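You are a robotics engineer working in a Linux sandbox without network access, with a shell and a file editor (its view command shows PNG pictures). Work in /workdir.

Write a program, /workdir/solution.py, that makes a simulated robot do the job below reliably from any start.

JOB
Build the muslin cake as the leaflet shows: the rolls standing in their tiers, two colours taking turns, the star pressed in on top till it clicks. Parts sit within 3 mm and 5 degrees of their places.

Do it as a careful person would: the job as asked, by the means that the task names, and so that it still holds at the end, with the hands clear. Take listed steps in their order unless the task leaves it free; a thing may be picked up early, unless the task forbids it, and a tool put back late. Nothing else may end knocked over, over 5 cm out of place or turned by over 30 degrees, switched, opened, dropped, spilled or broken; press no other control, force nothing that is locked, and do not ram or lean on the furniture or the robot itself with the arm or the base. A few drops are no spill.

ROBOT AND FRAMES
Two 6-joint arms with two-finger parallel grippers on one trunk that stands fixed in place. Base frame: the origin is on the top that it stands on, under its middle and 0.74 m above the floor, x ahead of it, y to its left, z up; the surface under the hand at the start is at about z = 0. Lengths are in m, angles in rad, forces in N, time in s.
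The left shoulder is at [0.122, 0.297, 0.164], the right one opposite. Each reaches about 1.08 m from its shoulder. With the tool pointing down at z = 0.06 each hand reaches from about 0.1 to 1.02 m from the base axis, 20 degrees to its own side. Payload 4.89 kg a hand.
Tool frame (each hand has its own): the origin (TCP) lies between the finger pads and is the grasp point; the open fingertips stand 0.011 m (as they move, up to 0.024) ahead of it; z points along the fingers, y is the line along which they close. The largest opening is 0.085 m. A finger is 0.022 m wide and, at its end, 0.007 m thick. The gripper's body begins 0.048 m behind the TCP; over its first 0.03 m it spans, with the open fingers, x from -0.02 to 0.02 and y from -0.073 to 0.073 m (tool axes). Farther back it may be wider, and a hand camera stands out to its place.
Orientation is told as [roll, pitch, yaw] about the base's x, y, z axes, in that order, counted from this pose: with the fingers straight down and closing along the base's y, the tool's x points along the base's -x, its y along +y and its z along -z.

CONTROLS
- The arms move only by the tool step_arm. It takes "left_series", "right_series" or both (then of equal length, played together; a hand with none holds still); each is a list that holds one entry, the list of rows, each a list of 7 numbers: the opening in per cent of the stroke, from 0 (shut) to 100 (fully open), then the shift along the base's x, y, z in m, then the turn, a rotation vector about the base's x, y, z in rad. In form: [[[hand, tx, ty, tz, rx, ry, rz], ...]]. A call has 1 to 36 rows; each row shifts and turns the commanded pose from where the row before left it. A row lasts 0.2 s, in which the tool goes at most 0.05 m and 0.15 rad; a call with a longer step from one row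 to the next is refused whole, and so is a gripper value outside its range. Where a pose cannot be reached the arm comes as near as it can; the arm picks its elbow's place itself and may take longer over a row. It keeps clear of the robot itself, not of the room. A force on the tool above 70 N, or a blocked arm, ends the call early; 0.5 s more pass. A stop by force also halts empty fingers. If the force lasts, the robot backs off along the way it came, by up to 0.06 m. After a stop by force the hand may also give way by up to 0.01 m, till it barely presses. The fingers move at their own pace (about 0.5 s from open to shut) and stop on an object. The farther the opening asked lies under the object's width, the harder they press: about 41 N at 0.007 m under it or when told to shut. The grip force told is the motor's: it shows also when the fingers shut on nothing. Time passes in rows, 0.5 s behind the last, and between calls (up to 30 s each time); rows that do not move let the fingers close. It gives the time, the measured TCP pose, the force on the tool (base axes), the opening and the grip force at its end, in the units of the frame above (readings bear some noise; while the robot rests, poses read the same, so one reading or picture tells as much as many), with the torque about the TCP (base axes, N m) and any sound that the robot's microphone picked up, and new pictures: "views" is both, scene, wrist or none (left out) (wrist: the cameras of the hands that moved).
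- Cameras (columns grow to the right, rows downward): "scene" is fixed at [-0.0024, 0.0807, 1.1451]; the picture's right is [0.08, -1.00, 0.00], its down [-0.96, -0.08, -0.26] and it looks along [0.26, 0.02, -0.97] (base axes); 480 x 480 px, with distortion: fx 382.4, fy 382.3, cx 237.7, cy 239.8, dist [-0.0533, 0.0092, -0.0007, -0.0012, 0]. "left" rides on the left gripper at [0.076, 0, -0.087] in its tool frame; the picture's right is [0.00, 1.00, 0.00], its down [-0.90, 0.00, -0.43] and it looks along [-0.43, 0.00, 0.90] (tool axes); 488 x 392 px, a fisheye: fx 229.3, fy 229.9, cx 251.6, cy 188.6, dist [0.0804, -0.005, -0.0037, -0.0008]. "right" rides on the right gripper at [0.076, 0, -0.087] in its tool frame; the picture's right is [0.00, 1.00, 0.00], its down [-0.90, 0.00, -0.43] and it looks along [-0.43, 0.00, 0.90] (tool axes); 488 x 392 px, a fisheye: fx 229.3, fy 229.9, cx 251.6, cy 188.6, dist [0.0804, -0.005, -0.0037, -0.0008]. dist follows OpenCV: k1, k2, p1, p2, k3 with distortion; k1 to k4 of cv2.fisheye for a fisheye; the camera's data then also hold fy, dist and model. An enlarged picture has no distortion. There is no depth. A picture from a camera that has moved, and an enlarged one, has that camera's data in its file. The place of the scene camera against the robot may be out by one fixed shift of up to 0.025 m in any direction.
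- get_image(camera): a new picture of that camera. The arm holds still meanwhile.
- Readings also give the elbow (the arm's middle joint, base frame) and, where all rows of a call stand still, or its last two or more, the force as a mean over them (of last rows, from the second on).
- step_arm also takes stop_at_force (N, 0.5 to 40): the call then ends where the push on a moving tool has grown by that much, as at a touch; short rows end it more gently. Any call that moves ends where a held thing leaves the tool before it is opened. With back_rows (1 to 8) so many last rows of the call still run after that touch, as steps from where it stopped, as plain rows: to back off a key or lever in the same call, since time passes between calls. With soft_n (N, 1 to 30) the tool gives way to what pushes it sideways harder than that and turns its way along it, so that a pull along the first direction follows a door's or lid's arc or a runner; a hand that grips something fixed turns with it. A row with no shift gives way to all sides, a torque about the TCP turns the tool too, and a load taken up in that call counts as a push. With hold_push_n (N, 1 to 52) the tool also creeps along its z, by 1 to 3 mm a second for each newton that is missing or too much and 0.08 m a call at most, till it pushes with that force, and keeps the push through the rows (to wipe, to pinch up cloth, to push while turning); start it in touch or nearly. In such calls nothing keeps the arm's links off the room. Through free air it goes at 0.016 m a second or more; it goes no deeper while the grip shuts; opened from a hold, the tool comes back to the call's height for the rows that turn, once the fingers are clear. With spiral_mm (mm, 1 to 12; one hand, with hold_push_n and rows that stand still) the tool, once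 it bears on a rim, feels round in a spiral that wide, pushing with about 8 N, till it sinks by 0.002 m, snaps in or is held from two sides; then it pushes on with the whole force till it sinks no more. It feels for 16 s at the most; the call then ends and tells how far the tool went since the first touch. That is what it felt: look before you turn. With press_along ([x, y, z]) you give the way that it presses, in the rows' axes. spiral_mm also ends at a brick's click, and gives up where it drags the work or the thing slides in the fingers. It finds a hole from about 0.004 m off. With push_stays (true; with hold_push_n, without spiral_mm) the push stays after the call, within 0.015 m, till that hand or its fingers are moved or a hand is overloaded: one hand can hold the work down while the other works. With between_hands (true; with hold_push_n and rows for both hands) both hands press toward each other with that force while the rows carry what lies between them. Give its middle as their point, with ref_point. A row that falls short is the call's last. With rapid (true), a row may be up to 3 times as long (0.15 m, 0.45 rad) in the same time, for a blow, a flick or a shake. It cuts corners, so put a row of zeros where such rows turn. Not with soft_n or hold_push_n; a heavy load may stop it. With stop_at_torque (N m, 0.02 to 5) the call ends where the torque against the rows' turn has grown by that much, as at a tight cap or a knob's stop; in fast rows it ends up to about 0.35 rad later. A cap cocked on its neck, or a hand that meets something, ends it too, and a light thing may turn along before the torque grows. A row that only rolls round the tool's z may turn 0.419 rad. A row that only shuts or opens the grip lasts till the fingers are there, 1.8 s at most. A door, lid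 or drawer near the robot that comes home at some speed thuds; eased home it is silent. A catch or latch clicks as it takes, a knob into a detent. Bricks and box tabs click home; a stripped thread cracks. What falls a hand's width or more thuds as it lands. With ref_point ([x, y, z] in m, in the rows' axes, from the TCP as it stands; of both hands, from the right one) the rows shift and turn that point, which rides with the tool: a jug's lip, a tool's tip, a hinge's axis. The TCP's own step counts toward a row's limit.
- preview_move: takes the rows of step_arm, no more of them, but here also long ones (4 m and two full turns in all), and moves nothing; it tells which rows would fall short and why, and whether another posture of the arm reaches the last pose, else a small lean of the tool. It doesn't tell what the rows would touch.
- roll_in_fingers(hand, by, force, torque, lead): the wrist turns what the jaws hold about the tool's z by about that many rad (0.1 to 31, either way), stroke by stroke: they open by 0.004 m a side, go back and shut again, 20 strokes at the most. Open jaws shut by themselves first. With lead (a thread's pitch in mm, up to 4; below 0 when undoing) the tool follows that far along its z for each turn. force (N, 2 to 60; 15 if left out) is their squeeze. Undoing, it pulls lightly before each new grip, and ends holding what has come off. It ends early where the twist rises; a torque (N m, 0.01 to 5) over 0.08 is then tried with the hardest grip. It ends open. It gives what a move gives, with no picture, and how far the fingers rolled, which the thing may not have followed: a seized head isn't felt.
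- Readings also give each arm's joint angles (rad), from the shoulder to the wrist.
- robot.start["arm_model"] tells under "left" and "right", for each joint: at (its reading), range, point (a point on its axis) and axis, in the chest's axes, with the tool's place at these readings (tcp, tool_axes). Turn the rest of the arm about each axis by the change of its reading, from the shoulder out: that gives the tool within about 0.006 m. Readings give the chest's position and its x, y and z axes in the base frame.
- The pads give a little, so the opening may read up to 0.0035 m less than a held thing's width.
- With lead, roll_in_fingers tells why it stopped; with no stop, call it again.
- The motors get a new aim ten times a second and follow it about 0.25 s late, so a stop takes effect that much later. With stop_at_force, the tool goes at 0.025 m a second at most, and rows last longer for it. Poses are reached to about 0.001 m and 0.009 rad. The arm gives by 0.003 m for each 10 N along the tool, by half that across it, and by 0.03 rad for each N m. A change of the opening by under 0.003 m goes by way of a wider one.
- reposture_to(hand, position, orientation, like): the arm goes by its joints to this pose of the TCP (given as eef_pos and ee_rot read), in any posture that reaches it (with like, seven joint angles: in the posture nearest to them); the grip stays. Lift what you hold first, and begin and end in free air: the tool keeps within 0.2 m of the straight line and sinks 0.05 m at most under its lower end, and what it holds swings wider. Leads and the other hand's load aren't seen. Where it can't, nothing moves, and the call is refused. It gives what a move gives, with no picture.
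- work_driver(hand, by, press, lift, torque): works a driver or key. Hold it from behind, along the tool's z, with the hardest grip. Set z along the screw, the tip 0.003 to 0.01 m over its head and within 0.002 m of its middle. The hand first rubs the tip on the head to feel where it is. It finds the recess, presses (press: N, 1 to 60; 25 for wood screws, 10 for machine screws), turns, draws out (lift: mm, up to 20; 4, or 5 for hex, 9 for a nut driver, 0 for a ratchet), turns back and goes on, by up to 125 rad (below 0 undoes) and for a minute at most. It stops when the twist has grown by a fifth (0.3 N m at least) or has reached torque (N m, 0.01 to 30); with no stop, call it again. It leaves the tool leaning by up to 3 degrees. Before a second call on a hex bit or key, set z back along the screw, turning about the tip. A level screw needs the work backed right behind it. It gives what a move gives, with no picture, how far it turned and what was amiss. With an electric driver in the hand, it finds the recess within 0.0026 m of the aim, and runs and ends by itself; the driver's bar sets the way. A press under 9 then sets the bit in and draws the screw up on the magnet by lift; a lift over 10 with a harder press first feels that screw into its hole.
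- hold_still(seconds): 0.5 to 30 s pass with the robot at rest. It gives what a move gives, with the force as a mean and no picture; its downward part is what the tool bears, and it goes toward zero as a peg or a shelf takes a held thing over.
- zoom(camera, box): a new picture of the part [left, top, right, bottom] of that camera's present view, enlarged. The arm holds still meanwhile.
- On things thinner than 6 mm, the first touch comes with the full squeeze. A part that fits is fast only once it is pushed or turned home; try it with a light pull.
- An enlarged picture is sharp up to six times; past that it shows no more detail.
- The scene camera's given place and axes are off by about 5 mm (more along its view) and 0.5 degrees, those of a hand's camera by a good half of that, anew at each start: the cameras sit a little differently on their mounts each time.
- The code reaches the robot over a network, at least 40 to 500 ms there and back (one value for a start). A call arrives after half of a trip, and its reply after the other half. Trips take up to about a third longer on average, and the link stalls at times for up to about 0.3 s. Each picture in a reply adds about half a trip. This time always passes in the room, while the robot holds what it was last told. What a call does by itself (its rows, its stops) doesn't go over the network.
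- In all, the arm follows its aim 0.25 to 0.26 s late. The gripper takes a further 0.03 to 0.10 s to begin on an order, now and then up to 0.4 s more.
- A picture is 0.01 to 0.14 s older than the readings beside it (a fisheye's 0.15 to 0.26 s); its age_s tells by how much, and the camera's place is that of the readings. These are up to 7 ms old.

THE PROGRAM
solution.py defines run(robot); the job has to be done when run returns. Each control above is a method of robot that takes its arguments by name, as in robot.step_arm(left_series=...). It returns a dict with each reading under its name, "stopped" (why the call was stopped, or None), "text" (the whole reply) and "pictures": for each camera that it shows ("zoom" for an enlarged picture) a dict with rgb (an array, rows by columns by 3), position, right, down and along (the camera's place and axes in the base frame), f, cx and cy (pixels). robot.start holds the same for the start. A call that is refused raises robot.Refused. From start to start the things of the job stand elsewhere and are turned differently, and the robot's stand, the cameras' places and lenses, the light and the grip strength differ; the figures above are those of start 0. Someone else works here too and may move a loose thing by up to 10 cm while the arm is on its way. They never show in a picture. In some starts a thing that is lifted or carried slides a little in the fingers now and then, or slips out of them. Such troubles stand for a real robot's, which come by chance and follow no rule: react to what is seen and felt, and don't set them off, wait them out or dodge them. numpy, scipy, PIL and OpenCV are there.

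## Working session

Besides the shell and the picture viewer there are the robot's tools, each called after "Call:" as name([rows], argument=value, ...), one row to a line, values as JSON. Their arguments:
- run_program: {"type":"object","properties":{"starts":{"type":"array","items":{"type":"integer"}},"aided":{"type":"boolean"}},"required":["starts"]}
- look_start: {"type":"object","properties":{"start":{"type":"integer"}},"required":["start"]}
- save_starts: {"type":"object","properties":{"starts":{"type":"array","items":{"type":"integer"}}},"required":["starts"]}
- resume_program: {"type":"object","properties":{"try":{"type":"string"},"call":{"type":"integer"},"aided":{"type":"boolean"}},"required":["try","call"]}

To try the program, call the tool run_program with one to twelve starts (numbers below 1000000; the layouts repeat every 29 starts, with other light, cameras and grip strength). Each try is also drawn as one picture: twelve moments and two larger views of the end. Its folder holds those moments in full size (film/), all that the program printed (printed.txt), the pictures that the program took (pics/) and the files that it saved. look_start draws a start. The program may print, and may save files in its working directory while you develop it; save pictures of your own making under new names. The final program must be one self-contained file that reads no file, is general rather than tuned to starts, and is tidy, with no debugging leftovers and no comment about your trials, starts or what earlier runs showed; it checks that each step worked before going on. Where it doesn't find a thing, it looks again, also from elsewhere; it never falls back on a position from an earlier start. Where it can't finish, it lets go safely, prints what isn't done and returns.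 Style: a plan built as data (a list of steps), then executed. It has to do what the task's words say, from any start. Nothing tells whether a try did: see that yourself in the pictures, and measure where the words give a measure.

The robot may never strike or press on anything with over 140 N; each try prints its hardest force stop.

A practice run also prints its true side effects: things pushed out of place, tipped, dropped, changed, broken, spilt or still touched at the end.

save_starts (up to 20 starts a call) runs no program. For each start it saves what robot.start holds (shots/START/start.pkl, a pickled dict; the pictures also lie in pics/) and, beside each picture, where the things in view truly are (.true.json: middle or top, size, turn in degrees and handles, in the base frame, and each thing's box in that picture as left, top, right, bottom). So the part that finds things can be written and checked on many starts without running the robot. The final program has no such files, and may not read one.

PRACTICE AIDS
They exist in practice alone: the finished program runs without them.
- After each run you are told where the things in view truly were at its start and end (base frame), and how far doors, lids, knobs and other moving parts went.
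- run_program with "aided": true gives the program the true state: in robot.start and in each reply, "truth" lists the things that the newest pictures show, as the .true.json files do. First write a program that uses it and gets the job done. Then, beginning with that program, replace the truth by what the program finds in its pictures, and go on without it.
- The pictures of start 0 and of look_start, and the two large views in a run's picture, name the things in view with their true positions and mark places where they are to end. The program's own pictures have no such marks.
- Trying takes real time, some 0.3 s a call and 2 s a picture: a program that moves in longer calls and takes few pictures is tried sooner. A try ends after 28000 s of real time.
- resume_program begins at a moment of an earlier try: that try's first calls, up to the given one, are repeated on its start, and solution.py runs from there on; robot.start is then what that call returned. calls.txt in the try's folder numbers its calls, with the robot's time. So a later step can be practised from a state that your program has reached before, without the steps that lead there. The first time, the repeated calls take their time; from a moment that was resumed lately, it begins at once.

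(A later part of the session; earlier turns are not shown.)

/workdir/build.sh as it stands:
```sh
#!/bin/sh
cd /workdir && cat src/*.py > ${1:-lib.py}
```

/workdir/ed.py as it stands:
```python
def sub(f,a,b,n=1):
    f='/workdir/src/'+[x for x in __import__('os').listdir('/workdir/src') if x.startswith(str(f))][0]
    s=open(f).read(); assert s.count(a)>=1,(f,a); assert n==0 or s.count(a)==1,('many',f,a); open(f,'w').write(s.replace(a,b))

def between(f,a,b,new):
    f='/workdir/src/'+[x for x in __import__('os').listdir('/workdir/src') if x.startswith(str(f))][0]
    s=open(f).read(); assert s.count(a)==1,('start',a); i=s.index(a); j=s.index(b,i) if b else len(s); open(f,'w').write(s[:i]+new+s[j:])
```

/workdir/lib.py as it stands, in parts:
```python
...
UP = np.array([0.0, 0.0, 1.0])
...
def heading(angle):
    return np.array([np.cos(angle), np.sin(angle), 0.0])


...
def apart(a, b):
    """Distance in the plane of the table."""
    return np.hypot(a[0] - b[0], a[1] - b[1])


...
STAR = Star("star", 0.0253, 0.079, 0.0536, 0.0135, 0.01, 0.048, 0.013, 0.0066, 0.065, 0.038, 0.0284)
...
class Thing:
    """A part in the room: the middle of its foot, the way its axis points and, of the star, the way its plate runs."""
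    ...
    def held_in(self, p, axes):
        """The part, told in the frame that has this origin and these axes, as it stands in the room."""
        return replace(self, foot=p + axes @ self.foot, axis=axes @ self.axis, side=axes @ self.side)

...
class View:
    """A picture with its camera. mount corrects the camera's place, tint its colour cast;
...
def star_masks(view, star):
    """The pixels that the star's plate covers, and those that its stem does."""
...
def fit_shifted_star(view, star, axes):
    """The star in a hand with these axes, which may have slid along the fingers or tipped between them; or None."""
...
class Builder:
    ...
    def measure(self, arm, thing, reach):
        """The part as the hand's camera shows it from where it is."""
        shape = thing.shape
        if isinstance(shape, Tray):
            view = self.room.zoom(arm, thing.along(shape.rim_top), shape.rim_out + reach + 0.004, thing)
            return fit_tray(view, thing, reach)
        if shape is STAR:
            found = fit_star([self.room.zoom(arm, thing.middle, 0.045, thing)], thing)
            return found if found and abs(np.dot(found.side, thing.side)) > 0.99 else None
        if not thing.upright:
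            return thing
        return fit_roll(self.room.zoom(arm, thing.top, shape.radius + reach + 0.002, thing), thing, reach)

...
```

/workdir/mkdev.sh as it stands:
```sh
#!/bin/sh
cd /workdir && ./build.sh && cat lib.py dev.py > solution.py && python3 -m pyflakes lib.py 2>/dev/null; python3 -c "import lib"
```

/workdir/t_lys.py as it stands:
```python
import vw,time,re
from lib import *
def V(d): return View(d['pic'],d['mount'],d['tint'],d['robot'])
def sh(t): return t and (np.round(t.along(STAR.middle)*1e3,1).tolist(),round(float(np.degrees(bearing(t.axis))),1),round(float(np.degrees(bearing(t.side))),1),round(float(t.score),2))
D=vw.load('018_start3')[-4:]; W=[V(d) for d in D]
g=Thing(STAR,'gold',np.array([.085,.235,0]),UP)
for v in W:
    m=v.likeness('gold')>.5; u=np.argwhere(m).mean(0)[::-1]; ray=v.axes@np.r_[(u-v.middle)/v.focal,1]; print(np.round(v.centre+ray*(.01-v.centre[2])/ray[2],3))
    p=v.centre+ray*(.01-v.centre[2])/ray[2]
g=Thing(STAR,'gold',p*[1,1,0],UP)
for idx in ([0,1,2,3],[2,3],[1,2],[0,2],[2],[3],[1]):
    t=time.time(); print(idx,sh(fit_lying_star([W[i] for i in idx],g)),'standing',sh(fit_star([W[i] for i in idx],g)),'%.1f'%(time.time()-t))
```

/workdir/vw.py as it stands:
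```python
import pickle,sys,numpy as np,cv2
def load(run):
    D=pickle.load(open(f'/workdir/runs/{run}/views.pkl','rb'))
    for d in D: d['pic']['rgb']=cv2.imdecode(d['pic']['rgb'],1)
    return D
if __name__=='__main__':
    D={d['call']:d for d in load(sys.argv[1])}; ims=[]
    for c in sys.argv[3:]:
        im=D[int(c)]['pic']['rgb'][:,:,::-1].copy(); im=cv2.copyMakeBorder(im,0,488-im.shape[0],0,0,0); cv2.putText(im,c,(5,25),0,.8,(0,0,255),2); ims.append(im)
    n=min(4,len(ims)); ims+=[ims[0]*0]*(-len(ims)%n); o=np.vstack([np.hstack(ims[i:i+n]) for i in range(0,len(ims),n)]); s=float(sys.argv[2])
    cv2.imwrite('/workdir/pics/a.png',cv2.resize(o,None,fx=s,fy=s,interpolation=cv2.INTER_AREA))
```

```bash
cd /workdir && cat > t_a.py <<'E'
import vw
from lib import *
nom=Thing(STAR,'gold',np.array([0,0,.0652]),-UP,side=heading(0)); ims=[]
for run,c in (('021_start10',84),('022_start10',103)):
    d={d['call']:d for d in vw.load(run)}[c]; v=View(d['pic'],d['mount'],d['tint']); A=d['axes']; g=fit_shifted_star(v,nom.held_in(d['p'],A),A)
    im=v.rgb[:,:,::-1].copy()
    for m in star_masks(v,g): cv2.drawContours(im,cv2.findContours(m.astype(np.uint8),0,1)[0],-1,(255,0,0),1)
    ims.append(im)
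cv2.imwrite('pics/a.png',np.hstack(ims))
E
python3 t_a.py; grep -n "true load" runs/022_start10/log.txt; sed -n 96,135p runs/022_start10/log.txt | cut -c1-200
```

```text
106:true load <star [-6.6, 0.0, 72.8] ax[6.9, -0.0] s0.92>
    mv 91 l 24 P([372.1, 454.7, 132.5],0.56,0.12) err [-0.3, 0.4, -1.6] [0, 0, -2] F [-0.2, 0.7, -0.4] w 24.0    
    pic 92 left zoom
  fit_star <star [364.8, 450.1, -0.0] ax[0.0, 0.0] s0.92> -> <star [364.9, 449.8, -0.0] ax[0.0, 0.0] s0.95> 0.3s T[23.9, 147.8, 15.6] cam[98.1, 113.1] tilt 0 yaw 178.0 rolled muslin [0.044, 0.044, 0.0
    mv 93 l 3 P([369.6, 452.7, 106.7],0.56,0.12) err [0.1, -0.7, -1.4] [0, 0, -2] F [0.6, 0.3, 0.0] w 24.0    
    mv 94 l 9 P([366.3, 450.6, 74.1],0.56,0.12) err [0.5, 0.2, -1.1] [0, 0, -2] F [-0.2, -0.5, 0.0] w 24.0  stop_at_force   
    mv 95 l 1 P([366.3, 450.6, 74.1],0.56,0.12) err [0.5, 0.2, -1.0] [0, 0, -2] F [-0.6, -0.2, 0.3] w 10.0    
    mv 96 l 3 P([366.3, 450.6, 86.1],0.56,0.12) err [0.1, -0.0, -1.0] [0, 0, -2] F [0.7, -0.3, -0.3] w 10.0 G18   
    mv 97 l 5 P([372.2, 454.4, 144.5],0.56,0.12) err [-0.3, -0.5, -0.7] [0, 0, -2] F [-0.1, 0.1, -0.3] w 10.0 G18   
    mv 98 l 1 P([372.2, 454.4, 144.5],0.56,0.12) err [-0.2, -0.4, -0.7] [0, 0, -2] F [0.5, -0.9, -0.6] w 10.0 G18   
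    mv 99 l 1 P([372.2, 454.4, 144.5],0.56,0.12) err [-0.2, -0.4, -0.7] [0, 0, -2] F [0.1, 0.4, 0.2] w 10.0 G18   
true load <star [-6.6, 0.0, 72.8] ax[6.9, -0.0] s0.92>
told <star [0.0, 0.0, 65.2] ax[0.0, 0.0] s0.92>
    mv 101 l 17 P([229.6, 156.1, 315.2],1.57,0.00) err [-0.2, -0.8, -0.5] [-2, 3, -7] F [0.7, -1.1, -0.6] w 10.0 G18   
    pic 102 left zoom
  fit_tray <narrow tier [229.6, 76.1, 164.0] ax[0.0, 0.0] s0.00> -> <narrow tier [230.0, 76.4, 164.0] ax[0.0, 0.0] s0.96> 0.1s T[-0.0, 0.4, 0.0] cam[0.4, 0.0] tilt 0 yaw 137.0
    pic 103 left zoom
  fit_shifted_star <star [229.2, 155.2, 249.5] ax[0.2, 0.1] s0.92> -> <star [229.2, 155.1, 238.0] ax[0.2, 0.1] s0.70> 0.2s T[-0.7, 79.3, 102.6] cam[79.3, 1.0] tilt 0 yaw 137.0 narrow cake tier [0.084,
    mv 104 l 6 P([230.0, 76.4, 306.7],1.57,-0.00) err [0.2, -0.4, -0.6] [-3, 2, -9] F [0.2, 0.2, 0.2] w 10.0 G18   
    mv 105 l 5 P([230.0, 76.4, 293.7],1.57,-0.00) err [-0.8, -0.7, -1.7] [-3, 2, -7] F [0.7, -0.7, 0.1] w 10.0 G18 stop_at_force   
    mv 106 l 1 P([230.8, 77.2, 293.7],1.57,-0.00) err [-0.5, -1.0, -1.8] [-3, 2, -7] F [0.7, 0.2, -0.6] w 10.0 G18   
    mv 107 l 9 P([230.8, 77.2, 274.5],1.57,-0.00) err [-0.6, -1.3, 16.8] [-3, 2, -7] F [0.3, 0.1, 0.1] w 10.0 G17 stop_at_force soft_n stopped in row 3 (left hand): F  
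    mv 108 l 1 P([230.2, 75.9, 294.3],1.56,0.00) err [0.0, 0.2, -1.0] [0, 2, 0] F [1.0, 0.0, -0.7] w 10.0 G17   
    mv 109 l 1 P([229.5, 77.3, 294.3],1.57,0.00) err [-0.3, 0.6, -0.4] [-3, 2, 2] F [-0.8, 0.7, -0.6] w 10.0 G17 stop_at_force   
    mv 110 l 1 P([229.9, 76.9, 294.3],1.57,0.00) err [-0.1, 0.0, -0.2] [-3, 2, 2] F [0.5, 0.4, 0.5] w 10.0 G18   
    mv 111 l 1 P([229.7, 77.3, 294.3],1.57,0.00) err [-0.4, 0.7, -0.1] [-3, 2, 2] F [0.2, -0.5, -0.6] w 10.0 G18   
    mv 112 l 1 P([229.9, 77.0, 294.3],1.57,0.00) err [-0.3, -0.0, -0.1] [-3, 2, 2] F [0.2, 0.8, 0.2] w 10.0 G17   
    mv 113 l 9 P([229.9, 77.0, 272.8],1.57,0.00) err [-0.3, -0.2, 18.7] [-3, 2, 2] F [-1.2, -0.1, 0.8] w 10.0 G18 stop_at_force soft_n stopped in row 3 (left hand): F  
    mv 114 l 1 P([229.6, 76.8, 294.5],1.57,0.00) err [0.1, 0.1, -0.6] [0, 2, 0] F [0.3, -0.2, 0.3] w 10.0 G17   
    mv 115 l 1 P([230.5, 75.5, 294.5],1.57,0.00) err [0.2, -0.6, -0.7] [-3, 2, 2] F [-0.3, -0.1, 0.2] w 10.0 G18 stop_at_force   
    mv 116 l 1 P([230.4, 76.3, 294.5],1.57,0.00) err [-0.1, -0.3, -0.7] [-3, 2, 2] F [1.0, 0.2, 0.6] w 10.0 G18   
    mv 117 l 9 P([230.4, 76.3, 273.4],1.57,0.00) err [-0.3, -0.4, 17.9] [-3, 2, 2] F [0.2, -0.6, 0.8] w 10.0 G18 stop_at_force soft_n stopped in row 3 (left hand): F  
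    mv 118 l 1 P([230.1, 75.9, 294.3],1.57,0.00) err [0.3, -0.1, 0.3] [0, 2, 0] F [0.5, 0.3, 0.7] w 10.0 G18   
    mv 119 l 1 P([229.0, 76.4, 294.3],1.57,0.00) err [-0.3, 0.0, 0.3] [-3, 2, 2] F [-0.6, 0.1, 0.0] w 10.0 G18 stop_at_force   
    mv 120 l 9 P([229.0, 76.4, 272.4],1.57,0.00) err [-0.1, 0.0, 19.0] [-3, 2, 2] F [1.1, -0.2, 1.1] w 10.0 G18 stop_at_force soft_n stopped in row 4 (left hand): F  
    mv 121 l 1 P([228.9, 76.4, 294.4],1.57,0.00) err [-0.2, 0.2, -0.5] [0, 2, 0] F [-0.2, 0.2, 0.3] w 10.0 G18   
    mv 122 l 1 P([229.5, 75.5, 294.4],1.57,0.00) err [-0.2, -0.2, -0.4] [-3, 2, 2] F [0.2, -0.3, 0.0] w 10.0 G18 stop_at_force   
    mv 123 l 1 P([229.8, 75.9, 294.4],1.57,0.00) err [0.2, 0.1, -0.8] [-3, 2, 2] F [-0.3, 0.7, -0.3] w 10.0 G18   
    mv 124 l 9 P([229.8, 75.9, 273.5],1.57,0.00) err [0.4, -0.0, 17.9] [-3, 2, 2] F [-0.2, 0.2, 1.3] w 10.0 G18 stop_at_force soft_n stopped in row 4 (left hand): F  
    mv 125 l 1 P([230.2, 75.9, 294.4],1.57,0.00) err [0.0, 0.2, -0.0] [0, 2, 0] F [-0.5, -0.2, 0.2] w 10.0 G18   
    mv 126 l 1 P([230.5, 77.3, 294.4],1.57,0.00) err [0.1, 0.1, -0.2] [-3, 2, 2] F [0.6, -0.3, -0.3] w 10.0 G17 stop_at_force   
```

View /workdir/pics/a.png

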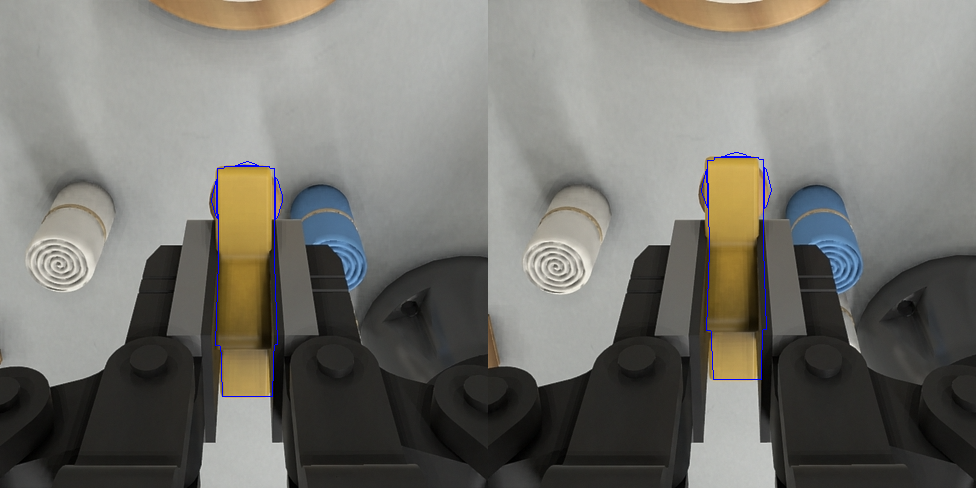

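```bash
cd /workdir && python3 - <<'E'
from ed import *
sub(80,'''            return found if found and abs(np.dot(found.side, thing.side)) > 0.99 else None
''','''            alike = found and apart(found.foot, thing.foot) < reach and abs(np.dot(found.side, thing.side)) > 0.99
            return found if alike else None
''')
E
./build.sh; cat t_sts.py | head -30; python3 t_sts.py 2>&1 | tail -30; python3 t_lys.py 2>&1 | tail
```

```text
import vw,time,re,sys
from lib import *
def V(d): return View(d['pic'],d['mount'],d['tint'],d['robot'])
for run in '016_start8 016_start16 016_start2 016_start0 017_start10 017_start5 017_start6 017_start7'.split():
    D={d['call']:d for d in vw.load(run)}; L=open(f'runs/{run}/log.txt').read().split('\n'); pics=[]; star=None
    for l in L:
        m=re.match(r'\s+pic (\d+)',l)
        if m: pics.append(int(m[1]))
        m=re.match(r'\s+fit_star <star (\[.*?\])',l)
        if m:
            p=np.array(eval(m[1]))/1e3
            if star is None:
                star=fit_star([V(D[c]) for c in pics[-2:]],Thing(STAR,'gold',p,UP)); print(run,'two',np.round(star.foot*1e3,1),round(np.degrees(bearing(star.side))%180,1),round(star.score,2))
            else:
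                d=D[pics[-1]]; v=V(d); g=replace(star,foot=p*[1,1,p[2]>.1],side=np.cross(UP,d['axes'][:,1])); f=fit_star([v],g); a=bearing(v.axes[:,2]); e=f.foot-g.foot
                print('    one z',p[2],'cam',np.round([e@heading(a)*1e3,e@heading(a+np.pi/2)*1e3],1),'dyaw',round(np.degrees(wrap(2*(bearing(f.side)-bearing(g.side)))/2),1),round(f.score,2))
016_start8 two [311.9 375.3   0.7] 140.1 0.93
    one z 0.0005 cam [0.4 0.2] dyaw -1.4 0.93
    one z 0.201 cam [-1.2 -0.1] dyaw 0.5 0.93
016_start16 two [435.9   1.9   0. ] 113.5 0.95
    one z -0.0002 cam [-0.  -0.1] dyaw -0.7 0.93
    one z 0.201 cam [-1.3 -0.1] dyaw -0.1 0.93
016_start2 two [197.7 400.1   0.6] 93.1 0.9
    one z 0.0004 cam [0.2 0.4] dyaw 0.4 0.93
    one z 0.0 cam [ 0.6 -0.7] dyaw 0.1 0.94
    one z 0.201 cam [-0.3 -0.4] dyaw -0.2 0.94
016_start0 two [264.7 593.9   0.9] 126.1 0.93
    one z 0.0009 cam [-0.9  0.1] dyaw -0.2 0.93
    one z 0.201 cam [-1.4  0.4] dyaw 0.4 0.93
017_start10 two [364.7 449.9   0. ] 32.0 0.92
    one z -0.0002 cam [ 0.4 -0.1] dyaw 0.9 0.94
    one z 0.201 cam [-1.1 -0.1] dyaw -0.3 0.94
017_start5 two [311.5  30.3   0.5] 63.5 0.94
    one z 0.0001 cam [0.4 0.1] dyaw 0.7 0.93
    one z 0.201 cam [-0.6 -0.5] dyaw 0.3 0.93
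017_start6 two [360.2 456.3   0.7] 111.7 0.94
    one z 0.0003 cam [ 0.1 -0.2] dyaw 0.1 0.84
    one z 0.201 cam [-0.8 -0.8] dyaw -0.1 0.93
017_start7 two [515.9 342.1   1.2] 117.0 0.9
    one z 0.0009 cam [-0.2  0.2] dyaw -1.1 0.93
    one z 0.201 cam [-0.4  0.3] dyaw 0.3 0.93
[0.201 0.297 0.01 ]
[0.201 0.302 0.01 ]
[0.198 0.305 0.01 ]
[0, 1, 2, 3] ([203.2, 304.4, 7.1], 26.3, 116.3, 0.88) standing None 8.3
[2, 3] ([203.0, 304.9, 7.1], 26.8, 116.8, 0.91) standing None 4.8
[1, 2] ([203.1, 304.9, 6.4], 26.3, 116.3, 0.89) standing None 4.4
[0, 2] ([202.6, 304.0, 7.9], 26.2, 116.2, 0.88) standing None 4.5
[2] ([203.2, 305.5, 6.6], 26.6, 116.6, 0.9) standing None 1.6
[3] ([203.1, 304.9, 6.6], 26.9, 116.9, 0.91) standing None 1.8
[1] ([203.2, 304.6, 6.6], 26.2, 116.2, 0.89) standing None 2.5
```

```bash
cd /workdir && ./mkdev.sh
```

```text
(no output)
```

Call:
run_program(starts=[9,3,11,15,17,18], aided=false)

```text
start 9: the program ran to its end; ended at 1375 s after 753 calls; force stops 0; side effects: none; picture: runs/023_start9/film.png
truly, at the start (base frame, m): cake board middle [0.327, 0.387, 0.059], turned -95.0 degrees; rolled muslin middle [0.172, 0.321, 0.038], turned -92.0 degrees; rolled muslin middle [0.332, 0.559, 0.038], turned 124.0 degrees; rolled muslin middle [0.603, 0.706, 0.038], turned 85.0 degrees; rolled muslin middle [0.302, 0.693, 0.038], turned -179.0 degrees; rolled muslin middle [0.173, 0.579, 0.038], turned 155.0 degrees; rolled muslin middle [0.09, 0.659, 0.038], turned -149.0 degrees; wide cake tier middle [0.458, 0.611, 0.04], turned -86.0 degrees; rolled face cloth middle [0.479, 0.437, 0.029], turned 51.0 degrees; rolled face cloth middle [0.44, 0.055, 0.029], turned 180.0 degrees; rolled face cloth middle [0.486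, 0.245, 0.029], turned 179.0 degrees; rolled face cloth middle [0.496, -0.002, 0.029], turned 113.0 degrees; rolled face cloth middle [0.113, -0.047, 0.029], turned 43.0 degrees; rolled face cloth middle [0.279, 0.042, 0.029], turned 139.0 degrees; narrow cake tier middle [0.291, 0.172, 0.025], turned 138.0 degrees; rolled sock middle [0.426, -0.091, 0.022], turned -154.0 degrees
truly, at the end (base frame, m): cake board middle [0.327, 0.387, 0.059], turned -95.0 degrees; rolled muslin middle [0.293, 0.416, 0.062], turned -91.0 degrees; rolled muslin middle [0.334, 0.432, 0.062], turned 126.0 degrees; rolled muslin middle [0.318, 0.342, 0.062], turned 95.0 degrees; rolled muslin middle [0.284, 0.372, 0.062], turned 169.0 degrees; rolled muslin middle [0.369, 0.403, 0.062], turned 156.0 degrees; wide cake tier middle [0.327, 0.387, 0.141], turned -86.0 degrees; rolled face cloth middle [0.359, 0.4, 0.134], turned 55.0 degrees; rolled face cloth middle [0.296, 0.376, 0.134], turned -178.0 degrees; rolled face cloth middle [0.302, 0.409, 0.134], turned 121.0 degrees; rolled face cloth middle [0.321, 0.353, 0.134], turned 45.0 degrees; rolled face cloth middle [0.333, 0.421, 0.134], turned 142.0 degrees; narrow cake tier middle [0.328, 0.388, 0.189], turned 138.0 degrees; rolled sock middle [0.343, 0.368, 0.19], turned -147.0 degrees; rolled sock middle [0.315, 0.367, 0.19], turned 173.0 degrees; rolled sock middle [0.326, 0.411, 0.19], turned -122.0 degrees
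move the parts that the cake would cut off: the blue muslin is not where it was
The cake is built.

start 3: the program ran to its end; ended at 664 s after 402 calls; force stops 0; side effects: none; picture: runs/023_start3/film.png
truly, at the start (base frame, m): cake board middle [0.32, 0.07, 0.059], turned -90.0 degrees; rolled muslin middle [0.279, 0.523, 0.038], turned -73.0 degrees; rolled muslin middle [0.285, 0.294, 0.038], turned -43.0 degrees; rolled muslin middle [0.161, 0.163, 0.038], turned -178.0 degrees; rolled muslin middle [0.309, 0.43, 0.038], turned 55.0 degrees; rolled muslin middle [0.482, 0.198, 0.038], turned -34.0 degrees; rolled muslin middle [0.204, 0.367, 0.038], turned -174.0 degrees; wide cake tier middle [0.414, 0.313, 0.04], turned 178.0 degrees; rolled face cloth middle [0.349, 0.218, 0.029], turned 94.0 degrees; rolled face cloth middle [0.31, -0.14, 0.029], turned -18.0 degrees; rolled face cloth middle [0.386, -0.245, 0.029], turned -154.0 degrees; rolled face cloth middle [0.515, 0.08, 0.029], turned -116.0 degrees; rolled face cloth middle [0.481, -0.069, 0.029], turned 51.0 degrees; rolled face cloth middle [0.22, -0.078, 0.029], turned 56.0 degrees; narrow cake tier middle [0.191, -0.25, 0.025], turned -116.0 degrees; rolled sock middle [0.405, -0.317, 0.022], turned 35.0 degrees
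truly, at the end (base frame, m): cake board middle [0.32, 0.07, 0.059], turned -90.0 degrees; rolled muslin middle [0.279, 0.523, 0.038], turned -73.0 degrees; rolled muslin middle [0.285, 0.294, 0.038], turned -43.0 degrees; rolled muslin middle [0.163, 0.112, 0.038], turned -96.0 degrees; rolled muslin middle [0.309, 0.43, 0.038], turned 55.0 degrees; rolled muslin middle [0.482, 0.198, 0.038], turned -34.0 degrees; rolled muslin middle [0.204, 0.367, 0.038], turned -174.0 degrees; wide cake tier middle [0.414, 0.313, 0.04], turned 178.0 degrees; rolled face cloth middle [0.349, 0.218, 0.029], turned 94.0 degrees; rolled face cloth middle [0.31, -0.14, 0.029], turned -18.0 degrees; rolled face cloth middle [0.386, -0.245, 0.029], turned -154.0 degrees; rolled face cloth middle [0.515, 0.08, 0.029], turned -116.0 degrees; rolled face cloth middle [0.481, -0.069, 0.029], turned 51.0 degrees; rolled face cloth middle [0.22, -0.078, 0.029], turned 56.0 degrees; narrow cake tier middle [0.191, -0.25, 0.025], turned -116.0 degrees; rolled sock middle [0.405, -0.317, 0.022], turned 35.0 degrees
stand muslin 1 (blue) in the board: the cake is not where it was
stand muslin 1 (blue) in the board: the cake is not where it was
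stand muslin 1 (blue) in the board: the cake is not where it was
stand muslin 1 (blue) in the board: the cake is not where it was
stand muslin 1 (blue) in the board: the blue muslin is not where it was
stand muslin 1 (blue) in the board: the cake is not where it was
Not done: stand muslin 1 (blue) in the board; stand muslin 2 (white) in the board; stand muslin 3 (blue) in the board; stand muslin 4 (white) in the board; stand muslin 5 (blue) in the board; stand muslin 6 (white) in the board; put the wide tier on the peg; stand face cloth 1 (yellow) in the wide tier; stand face cloth 2 (green) in the wide tier; stand face cloth 3 (yellow) in the wide tier; stand face cloth 4 (green) in the wide tier; stand face cloth 5 (yellow) in the wide tier; stand face cloth 6 (green) in the wide tier; put the narrow tier on the peg; stand sock 1 (pink) in the narrow tier; stand sock 2 (pink) in the narrow tier; stand sock 3 (pink) in the narrow tier; stand sock 4 (pink) in the narrow tier; stand sock 5 (pink) in the narrow tier; press the star in; take the hands clear

start 11: the program ran to its end; ended at 1141 s after 644 calls; force stops 0; side effects: none; picture: runs/023_start11/film.png
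truly, at the start (base frame, m): cake board middle [0.32, 0.02, 0.059], turned -90.0 degrees; rolled muslin middle [0.465, -0.02, 0.038], turned 162.0 degrees; rolled muslin middle [0.107, 0.044, 0.038], turned 96.0 degrees; rolled muslin middle [0.535, 0.332, 0.038], turned -66.0 degrees; rolled muslin middle [0.243, 0.174, 0.038], turned -110.0 degrees; rolled muslin middle [0.356, 0.388, 0.038], turned 75.0 degrees; rolled muslin middle [0.468, 0.15, 0.038], turned -117.0 degrees; wide cake tier middle [0.36, 0.223, 0.04], turned 85.0 degrees; rolled face cloth middle [0.086, -0.133, 0.029], turned 54.0 degrees; rolled face cloth middle [0.215, -0.158, 0.029], turned 88.0 degrees; rolled face cloth middle [0.325, -0.324, 0.029], turned -27.0 degrees; rolled face cloth middle [0.18, -0.018, 0.029], turned 69.0 degrees; rolled face cloth middle [0.088, -0.237, 0.029], turned -173.0 degrees; rolled face cloth middle [0.269, -0.222, 0.029], turned -10.0 degrees; narrow cake tier middle [0.464, -0.138, 0.025], turned -89.0 degrees; rolled sock middle [0.404, -0.261, 0.022], turned 166.0 degrees
truly, at the end (base frame, m): cake board middle [0.32, 0.02, 0.059], turned -90.0 degrees; rolled muslin middle [0.365, 0.019, 0.062], turned 160.0 degrees; rolled muslin middle [0.342, -0.02, 0.062], turned 154.0 degrees; rolled muslin middle [0.297, -0.019, 0.062], turned -70.0 degrees; rolled muslin middle [0.343, 0.058, 0.062], turned -113.0 degrees; rolled muslin middle [0.297, 0.059, 0.062], turned 72.0 degrees; rolled muslin middle [0.275, 0.021, 0.062], turned -121.0 degrees; wide cake tier middle [0.32, 0.019, 0.141], turned 86.0 degrees; rolled face cloth middle [0.355, 0.019, 0.134], turned 52.0 degrees; rolled face cloth middle [0.285, 0.02, 0.134], turned 101.0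 degrees; rolled face cloth middle [0.303, 0.05, 0.134], turned -29.0 degrees; rolled face cloth middle [0.338, 0.049, 0.134], turned 67.0 degrees; rolled face cloth middle [0.302, -0.009, 0.134], turned -176.0 degrees; rolled face cloth middle [0.335, -0.011, 0.134], turned -8.0 degrees; narrow cake tier middle [0.32, 0.019, 0.189], turned -88.0 degrees; rolled sock middle [0.327, 0.042, 0.19], turned 177.0 degrees
The cake is built.

start 15: the program ran to its end; ended at 1142 s after 654 calls; force stops 0; side effects: none; picture: runs/023_start15/film.png
truly, at the start (base frame, m): cake board middle [0.32, -0.03, 0.059], turned -90.0 degrees; rolled muslin middle [0.32, 0.36, 0.038], turned 132.0 degrees; rolled muslin middle [0.431, 0.156, 0.038], turned 149.0 degrees; rolled muslin middle [0.272, 0.274, 0.038], turned -143.0 degrees; rolled muslin middle [0.063, 0.211, 0.038], turned 33.0 degrees; rolled muslin middle [0.215, 0.17, 0.038], turned 137.0 degrees; rolled muslin middle [0.528, 0.404, 0.038], turned 179.0 degrees; wide cake tier middle [0.586, 0.258, 0.04], turned 2.0 degrees; rolled face cloth middle [0.123, -0.24, 0.029], turned 136.0 degrees; rolled face cloth middle [0.234, -0.363, 0.029], turned -99.0 degrees; rolled face cloth middle [0.392, -0.316, 0.029], turned 121.0 degrees; rolled face cloth middle [0.279, -0.166, 0.029], turned 18.0 degrees; rolled face cloth middle [0.176, -0.371, 0.029], turned 121.0 degrees; rolled face cloth middle [0.447, -0.245, 0.029], turned -175.0 degrees; narrow cake tier middle [0.485, -0.125, 0.025], turned -95.0 degrees; rolled sock middle [0.137, -0.155, 0.022], turned 9.0 degrees
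truly, at the end (base frame, m): cake board middle [0.32, -0.03, 0.059], turned -90.0 degrees; rolled muslin middle [0.296, -0.07, 0.062], turned 128.0 degrees; rolled muslin middle [0.342, 0.009, 0.062], turned 146.0 degrees; rolled muslin middle [0.298, 0.009, 0.062], turned -146.0 degrees; rolled muslin middle [0.276, -0.031, 0.062], turned 59.0 degrees; rolled muslin middle [0.365, -0.029, 0.062], turned 135.0 degrees; wide cake tier middle [0.32, -0.03, 0.141], turned 2.0 degrees; rolled face cloth middle [0.354, -0.029, 0.134], turned 132.0 degrees; rolled face cloth middle [0.337, -0.059, 0.134], turned -116.0 degrees; rolled face cloth middle [0.303, 0.0, 0.134], turned 118.0 degrees; rolled face cloth middle [0.337, 0.0, 0.134], turned 14.0 degrees; rolled face cloth middle [0.302, -0.059, 0.134], turned -77.0 degrees; rolled face cloth middle [0.286, -0.03, 0.134], turned -178.0 degrees; narrow cake tier middle [0.32, -0.03, 0.189], turned -99.0 degrees; rolled sock middle [0.344, -0.029, 0.19], turned 6.0 degrees; rolled sock middle [0.327, -0.054, 0.19], turned -174.0 degrees
stand face cloth 5 (yellow) in the wide tier: the right arm was stopped: stopped in row 33 (right hand): the held thing left the tool; the commanded pose is now the measured one
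stand face cloth 5 (yellow) in the wide tier: the yellow face cloth slipped out of the fingers
The cake is built.

start 17: the program ran to its end; ended at 1830 s after 912 calls; force stops 0; side effects: none; picture: runs/023_start17/film.png
truly, at the start (base frame, m): cake board middle [0.32, -0.03, 0.059], turned -90.0 degrees; rolled muslin middle [0.213, 0.245, 0.038], turned 46.0 degrees; rolled muslin middle [0.131, 0.009, 0.038], turned 168.0 degrees; rolled muslin middle [0.534, 0.379, 0.038], turned 180.0 degrees; rolled muslin middle [0.352, 0.423, 0.038], turned 108.0 degrees; rolled muslin middle [0.5, 0.012, 0.038], turned -37.0 degrees; wide cake tier middle [0.448, 0.193, 0.04], turned -103.0 degrees; rolled face cloth middle [0.123, -0.121, 0.029], turned 116.0 degrees; rolled face cloth middle [0.216, -0.194, 0.029], turned 57.0 degrees; rolled face cloth middle [0.042, -0.251, 0.029], turned 32.0 degrees; rolled face cloth middle [0.514, -0.157, 0.029], turned -161.0 degrees; rolled face cloth middle [0.219, -0.425, 0.029], turned -104.0 degrees; rolled face cloth middle [0.284, -0.477, 0.029], turned -22.0 degrees; narrow cake tier middle [0.381, -0.355, 0.025], turned -167.0 degrees; rolled sock middle [0.252, -0.37, 0.022], turned -165.0 degrees; rolled sock middle [0.521, -0.089, 0.022], turned -158.0 degrees
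truly, at the end (base frame, m): cake board middle [0.32, -0.03, 0.059], turned -90.0 degrees; rolled muslin middle [0.365, -0.029, 0.062], turned 43.0 degrees; rolled muslin middle [0.275, -0.029, 0.062], turned 165.0 degrees; rolled muslin middle [0.298, 0.008, 0.062], turned 178.0 degrees; rolled muslin middle [0.342, -0.069, 0.062], turned 109.0 degrees; rolled muslin middle [0.296, -0.069, 0.062], turned 88.0 degrees; rolled muslin middle [0.343, 0.009, 0.062], turned -40.0 degrees; wide cake tier middle [0.32, -0.03, 0.141], turned -102.0 degrees; rolled face cloth middle [0.354, -0.028, 0.134], turned 114.0 degrees; rolled face cloth middle [0.337, -0.001, 0.134], turned 55.0 degrees; rolled face cloth middle [0.303, -0.059, 0.134], turned 43.0 degrees; rolled face cloth middle [0.286, -0.03, 0.134], turned -164.0 degrees; rolled face cloth middle [0.303, -0.001, 0.134], turned -122.0 degrees; rolled face cloth middle [0.337, -0.059, 0.134], turned 9.0 degrees; narrow cake tier middle [0.32, -0.03, 0.189], turned -167.0 degrees; rolled sock middle [0.327, -0.053, 0.19], turned -150.0 degrees
stand face cloth 5 (yellow) in the wide tier: the yellow face cloth is not where it was
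stand face cloth 5 (yellow) in the wide tier: the yellow face cloth is not where it was
The cake is built.

start 18: the program ran to its end; ended at 1076 s after 709 calls; force stops 0; side effects: none; picture: runs/023_start18/film.png
truly, at the start (base frame, m): cake board middle [0.318, 0.607, 0.059], turned -88.0 degrees; rolled muslin middle [0.249, 0.848, 0.038], turned 65.0 degrees; rolled muslin middle [0.507, 0.985, 0.038], turned 180.0 degrees; rolled muslin middle [0.325, 0.821, 0.038], turned 86.0 degrees; rolled muslin middle [0.202, 0.965, 0.038], turned 56.0 degrees; rolled muslin middle [0.321, 0.755, 0.038], turned -1.0 degrees; rolled muslin middle [0.163, 0.674, 0.038], turned 152.0 degrees; wide cake tier middle [0.489, 0.777, 0.04], turned -90.0 degrees; rolled face cloth middle [0.26, 0.268, 0.029], turned -48.0 degrees; rolled face cloth middle [0.357, 0.301, 0.029], turned -28.0 degrees; rolled face cloth middle [0.274, 0.106, 0.029], turned -73.0 degrees; rolled face cloth middle [0.123, 0.23, 0.029], turned 148.0 degrees; rolled face cloth middle [0.267, 0.17, 0.029], turned 27.0 degrees; rolled face cloth middle [0.497, 0.672, 0.029], turned -20.0 degrees; narrow cake tier middle [0.464, 0.428, 0.025], turned 78.0 degrees; rolled sock middle [0.183, 0.549, 0.022], turned 161.0 degrees
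truly, at the end (base frame, m): cake board middle [0.318, 0.607, 0.059], turned -88.0 degrees; rolled muslin middle [0.294, 0.568, 0.062], turned 92.0 degrees; rolled muslin middle [0.339, 0.566, 0.062], turned 178.0 degrees; rolled muslin middle [0.296, 0.646, 0.062], turned 83.0 degrees; rolled muslin middle [0.272, 0.608, 0.062], turned 53.0 degrees; rolled muslin middle [0.363, 0.607, 0.062], turned -33.0 degrees; wide cake tier middle [0.317, 0.607, 0.141], turned -90.0 degrees; rolled face cloth middle [0.353, 0.607, 0.134], turned -50.0 degrees; rolled face cloth middle [0.283, 0.608, 0.134], turned -30.0 degrees; rolled face cloth middle [0.3, 0.577, 0.134], turned -80.0 degrees; rolled face cloth middle [0.334, 0.578, 0.134], turned 152.0 degrees; rolled face cloth middle [0.3, 0.637, 0.134], turned 39.0 degrees; rolled face cloth middle [0.335, 0.636, 0.134], turned -23.0 degrees; narrow cake tier middle [0.317, 0.606, 0.189], turned 78.0 degrees; rolled sock middle [0.323, 0.583, 0.19], turned -174.0 degrees; rolled sock middle [0.324, 0.629, 0.19], turned 63.0 degrees
stand face cloth 5 (yellow) in the wide tier: the yellow face cloth slipped out of the fingers
The cake is built.
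```

```bash
cd /workdir; grep -v "^    mv\|^    pic" runs/023_start3/log.txt | cut -c1-190 | head -120
```

```text
== look round the arms' feet clock 0.0 0.0 cpu 0 wall 0
loose
   <blue muslin [282.7, 520.0, 0.0] ax[0.0, 0.0] s0.72>
   <star [150.2, 300.0, 0.0] ax[0.0, 0.0] s0.52>
   <white muslin [207.7, 372.5, 0.0] ax[0.0, 0.0] s0.40>
   <white muslin [336.4, 408.4, 22.0] ax[-43.9, 36.8] s0.37>
   <white muslin [47.7, 622.5, 0.0] ax[0.0, 0.0] s0.35>
   <narrow tier [192.7, -247.5, 0.0] ax[0.0, 0.0] s0.97>
   <white muslin [10.2, -340.0, 0.0] ax[0.0, 0.0] s0.28>
   <white muslin [-7.3, -257.5, 0.0] ax[0.0, 0.0] s0.26>
leaflets [] 0
== find the board and the parts clock 30.5 32.9 cpu 10 wall 42
  fit_tray <board [322.5, 70.0, 0.0] ax[0.0, 0.0] s0.89> -> <board [325.1, 70.1, 7.7] ax[-0.6, 0.1] s1.00> 0.1s 
  fit_tray <board [322.5, 70.0, 0.0] ax[0.0, 0.0] s0.89> -> <board [317.7, 71.0, 8.5] ax[0.2, 0.1] s1.00> 0.2s 
  fit_tray <board [322.5, 70.0, 0.0] ax[0.0, 0.0] s0.89> -> <board [311.2, 67.4, 2.9] ax[0.0, -0.0] s0.97> 0.1s 
  fit_tray <board [322.5, 70.0, 0.0] ax[0.0, 0.0] s0.89> -> <board [322.1, 62.2, 2.9] ax[0.0, 0.3] s1.00> 0.2s 
  fit_tray <board [322.5, 70.0, 0.0] ax[0.0, 0.0] s0.89> -> <board [320.7, 62.4, 2.8] ax[-0.4, 0.6] s0.51> 0.2s 
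  fit_mount <board [322.5, 70.0, 0.0] ax[0.0, 0.0] s0.89> -> ([1.2, -5.1, 5.8, 5.4, 3.4, -1.9], 0.3856315263136617) 1.2s 
  fit_tray <narrow tier [192.5, -245.0, 0.0] ax[0.0, 0.0] s0.90> -> <narrow tier [192.2, -253.9, -2.3] ax[-0.5, 0.7] s0.98> 0.2s 
  fit_tray <narrow tier [192.5, -245.0, 0.0] ax[0.0, 0.0] s0.90> -> <narrow tier [189.6, -246.9, -1.1] ax[0.1, 0.0] s1.00> 0.2s 
  fit_tray <narrow tier [192.5, -245.0, 0.0] ax[0.0, 0.0] s0.90> -> <narrow tier [190.0, -247.6, -4.3] ax[0.0, -0.3] s0.98> 0.2s 
  fit_tray <narrow tier [192.5, -245.0, 0.0] ax[0.0, 0.0] s0.90> -> <narrow tier [193.5, -248.6, -4.6] ax[-0.5, -0.0] s1.00> 0.2s 
  fit_tray <narrow tier [192.5, -245.0, 0.0] ax[0.0, 0.0] s0.90> -> <narrow tier [192.8, -251.4, -4.1] ax[-0.4, 0.4] s1.00> 0.2s 
  fit_mount <narrow tier [192.5, -245.0, 0.0] ax[0.0, 0.0] s0.90> -> ([5.0, -1.9, -3.3, 5.3, -7.3, -38.5], 0.5427457694853424) 1.4s 
  fit_tray <narrow tier [195.0, -252.5, 0.0] ax[0.0, 0.0] s0.73> -> <narrow tier [189.9, -250.8, 0.0] ax[0.0, 0.0] s0.99> 0.1s 
  fit_star <star [145.0, 300.0, 0.0] ax[0.0, 0.0] s0.61> -> <star [148.6, 300.6, -2.0] ax[0.0, 0.0] s0.89> 1.8s 
  fit_roll <white muslin [307.5, 430.0, 0.0] ax[0.0, 0.0] s0.60> -> <white muslin [307.7, 430.9, 0.0] ax[0.0, 0.0] s0.87> 0.0s 
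  fit_roll <white muslin [282.5, 292.5, 0.0] ax[0.0, 0.0] s0.58> -> <white muslin [283.6, 293.4, 0.0] ax[0.0, 0.0] s0.88> 0.0s 
  fit_roll <pink sock [325.0, -262.5, 0.0] ax[0.0, 0.0] s0.53> -> <pink sock [323.3, -264.5, 0.0] ax[0.0, 0.0] s0.94> 0.0s 
  fit_roll <pink sock [477.5, -342.5, 0.0] ax[0.0, 0.0] s0.50> -> <pink sock [481.0, -347.5, 0.0] ax[0.0, 0.0] s0.96> 0.0s 
  fit_roll <pink sock [405.0, -315.0, 0.0] ax[0.0, 0.0] s0.48> -> <pink sock [403.9, -316.8, 0.0] ax[0.0, 0.0] s0.94> 0.0s 
  fit_roll <white muslin [205.0, 367.5, 0.0] ax[0.0, 0.0] s0.45> -> <white muslin [203.3, 367.6, 0.0] ax[0.0, 0.0] s0.84> 0.0s 
  fit_roll <pink sock [512.5, -290.0, 0.0] ax[0.0, 0.0] s0.44> -> <pink sock [515.2, -295.8, 0.0] ax[0.0, 0.0] s0.91> 0.0s 
loose
   <wide tier [415.0, 315.0, 0.0] ax[0.0, 0.0] s1.19>
   <blue muslin [480.0, 200.0, 0.0] ax[0.0, 0.0] s0.81>
   <yellow face cloth [347.5, 217.5, 0.0] ax[0.0, 0.0] s0.74>
   <blue muslin [280.0, 520.0, 0.0] ax[0.0, 0.0] s0.70>
   <green face cloth [510.0, 82.5, 0.0] ax[0.0, 0.0] s0.69>
   <green face cloth [220.0, -80.0, 0.0] ax[0.0, 0.0] s0.68>
   <yellow face cloth [480.0, -65.0, 0.0] ax[0.0, 0.0] s0.65>
   <green face cloth [310.0, -140.0, 0.0] ax[0.0, 0.0] s0.64>
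   <blue muslin [160.0, 160.0, 0.0] ax[0.0, 0.0] s0.61>
   <pink sock [377.5, -120.0, 0.0] ax[0.0, 0.0] s0.61>
   <yellow face cloth [387.5, -242.5, 0.0] ax[0.0, 0.0] s0.56>
   <narrow tier [189.9, -250.8, 0.0] ax[0.0, 0.0] s0.99>
   <star [148.6, 300.6, -2.0] ax[0.0, 0.0] s0.89>
   <white muslin [307.7, 430.9, 0.0] ax[0.0, 0.0] s0.87>
   <white muslin [283.6, 293.4, 0.0] ax[0.0, 0.0] s0.88>
   <pink sock [323.3, -264.5, 0.0] ax[0.0, 0.0] s0.94>
   <pink sock [481.0, -347.5, 0.0] ax[0.0, 0.0] s0.96>
   <pink sock [403.9, -316.8, 0.0] ax[0.0, 0.0] s0.94>
   <white muslin [203.3, 367.6, 0.0] ax[0.0, 0.0] s0.84>
   <pink sock [515.2, -295.8, 0.0] ax[0.0, 0.0] s0.91>
   <board [320.0, 72.5, 0.0] ax[0.0, 0.0] s1.06>
leaflets [array([ 0.52      , -0.856     ,  0.24872389]), array([0.56      , 0.068     , 0.21435884])] 1242
== choose where the rings begin clock 173.0 256.1 cpu 61 wall 299
phase 0.0
loose
   <wide tier [415.0, 315.0, 0.0] ax[0.0, 0.0] s1.19>
   <blue muslin [480.0, 200.0, 0.0] ax[0.0, 0.0] s0.81>
   <yellow face cloth [347.5, 217.5, 0.0] ax[0.0, 0.0] s0.74>
   <blue muslin [280.0, 520.0, 0.0] ax[0.0, 0.0] s0.70>
   <green face cloth [510.0, 82.5, 0.0] ax[0.0, 0.0] s0.69>
   <green face cloth [220.0, -80.0, 0.0] ax[0.0, 0.0] s0.68>
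   <yellow face cloth [480.0, -65.0, 0.0] ax[0.0, 0.0] s0.65>
   <green face cloth [310.0, -140.0, 0.0] ax[0.0, 0.0] s0.64>
   <blue muslin [160.0, 160.0, 0.0] ax[0.0, 0.0] s0.61>
   <pink sock [377.5, -120.0, 0.0] ax[0.0, 0.0] s0.61>
   <yellow face cloth [387.5, -242.5, 0.0] ax[0.0, 0.0] s0.56>
   <narrow tier [189.9, -250.8, 0.0] ax[0.0, 0.0] s0.99>
   <star [148.6, 300.6, -2.0] ax[0.0, 0.0] s0.89>
   <white muslin [307.7, 430.9, 0.0] ax[0.0, 0.0] s0.87>
   <white muslin [283.6, 293.4, 0.0] ax[0.0, 0.0] s0.88>
   <pink sock [323.3, -264.5, 0.0] ax[0.0, 0.0] s0.94>
   <pink sock [481.0, -347.5, 0.0] ax[0.0, 0.0] s0.96>
   <pink sock [403.9, -316.8, 0.0] ax[0.0, 0.0] s0.94>
   <white muslin [203.3, 367.6, 0.0] ax[0.0, 0.0] s0.84>
   <pink sock [515.2, -295.8, 0.0] ax[0.0, 0.0] s0.91>
   <board [320.0, 72.5, 0.0] ax[0.0, 0.0] s1.06>
leaflets [array([ 0.52      , -0.856     ,  0.24872389]), array([0.56      , 0.068     , 0.21435884])] 1242
== move the parts that the cake would cut off clock 173.0 262.7 cpu 63 wall 309
loose
   <wide tier [415.0, 315.0, 0.0] ax[0.0, 0.0] s1.19>
   <blue muslin [480.0, 200.0, 0.0] ax[0.0, 0.0] s0.81>
   <yellow face cloth [347.5, 217.5, 0.0] ax[0.0, 0.0] s0.74>
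   <blue muslin [280.0, 520.0, 0.0] ax[0.0, 0.0] s0.70>
   <green face cloth [510.0, 82.5, 0.0] ax[0.0, 0.0] s0.69>
   <green face cloth [220.0, -80.0, 0.0] ax[0.0, 0.0] s0.68>
   <yellow face cloth [480.0, -65.0, 0.0] ax[0.0, 0.0] s0.65>
   <green face cloth [310.0, -140.0, 0.0] ax[0.0, 0.0] s0.64>
   <blue muslin [160.0, 160.0, 0.0] ax[0.0, 0.0] s0.61>
   <pink sock [377.5, -120.0, 0.0] ax[0.0, 0.0] s0.61>
   <yellow face cloth [387.5, -242.5, 0.0] ax[0.0, 0.0] s0.56>
   <narrow tier [189.9, -250.8, 0.0] ax[0.0, 0.0] s0.99>
   <star [148.6, 300.6, -2.0] ax[0.0, 0.0] s0.89>
   <white muslin [307.7, 430.9, 0.0] ax[0.0, 0.0] s0.87>
   <white muslin [283.6, 293.4, 0.0] ax[0.0, 0.0] s0.88>
   <pink sock [323.3, -264.5, 0.0] ax[0.0, 0.0] s0.94>
   <pink sock [481.0, -347.5, 0.0] ax[0.0, 0.0] s0.96>
   <pink sock [403.9, -316.8, 0.0] ax[0.0, 0.0] s0.94>
   <white muslin [203.3, 367.6, 0.0] ax[0.0, 0.0] s0.84>
   <pink sock [515.2, -295.8, 0.0] ax[0.0, 0.0] s0.91>
   <board [320.0, 72.5, 0.0] ax[0.0, 0.0] s1.06>
leaflets [array([ 0.52      , -0.856     ,  0.24872389]), array([0.56      , 0.068     , 0.21435884])] 1242
== stand muslin 1 (blue) in the board clock 173.0 262.7 cpu 63 wall 309
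  choose -> (<blue muslin [160.0, 160.0, 0.0] ax[0.0, 0.0] s0.61>, M(10.9,right,park[181.9, 843.7, 420.0],P([163.5, 162.0, 72.6],0.52,0.00),(0.48, 0.004))) 0.4s 
  fit_roll <blue muslin [160.0, 160.0, 0.0] ax[0.0, 0.0] s0.61> -> <blue muslin [158.4, 164.9, 0.0] ax[0.0, 0.0] s0.88> 0.0s 
  fit_tray <board [320.0, 72.5, 0.0] ax[0.0, 0.0] s1.06> -> None 0.1s 
!! SETBACK ('the cake is not where it was', array([0.32  , 0.0725, 0.    ]))
  fit_tray <board [320.0, 72.5, 0.0] ax[0.0, 0.0] s1.06> -> <board [320.0, 66.9, 0.0] ax[0.0, 0.0] s0.77> 0.1s 
  fit_tray <board [320.0, 66.9, 0.0] ax[0.0, 0.0] s1.06> -> None 0.1s 
!! SETBACK ('the cake is not where it was', array([0.31995642, 0.06693075, 0.        ]))
  fit_tray <board [320.0, 66.9, 0.0] ax[0.0, 0.0] s1.06> -> <board [319.8, 67.2, 0.0] ax[0.0, 0.0] s0.76> 0.1s 
  choose -> (<blue muslin [160.0, 152.5, 0.0] ax[-0.0, 0.0] s0.61>, M(11.2,right,park[181.9, 843.7, 420.0],P([163.5, 154.5, 72.6],0.52,0.00),(0.48, 0.004))) 0.5s 
  fit_roll <blue muslin [160.0, 152.5, 0.0] ax[-0.0, 0.0] s0.61> -> <blue muslin [161.2, 150.8, 0.0] ax[-0.0, 0.0] s0.85> 0.0s 
  fit_tray <board [319.8, 67.2, 0.0] ax[0.0, 0.0] s1.06> -> None 0.1s 
!! SETBACK ('the cake is not where it was', array([0.31984955, 0.06715528, 0.        ]))
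  fit_tray <board [319.8, 67.2, 0.0] ax[0.0, 0.0] s1.06> -> <board [320.3, 67.0, 0.0] ax[0.0, 0.0] s0.78> 0.1s 
  choose -> (<blue muslin [160.0, 112.5, 0.0] ax[0.0, 0.0] s0.61>, M(11.2,right,park[181.9, 843.7, 420.0],P([163.5, 114.5, 72.6],0.52,0.00),(0.48, 0.004))) 0.3s 
```

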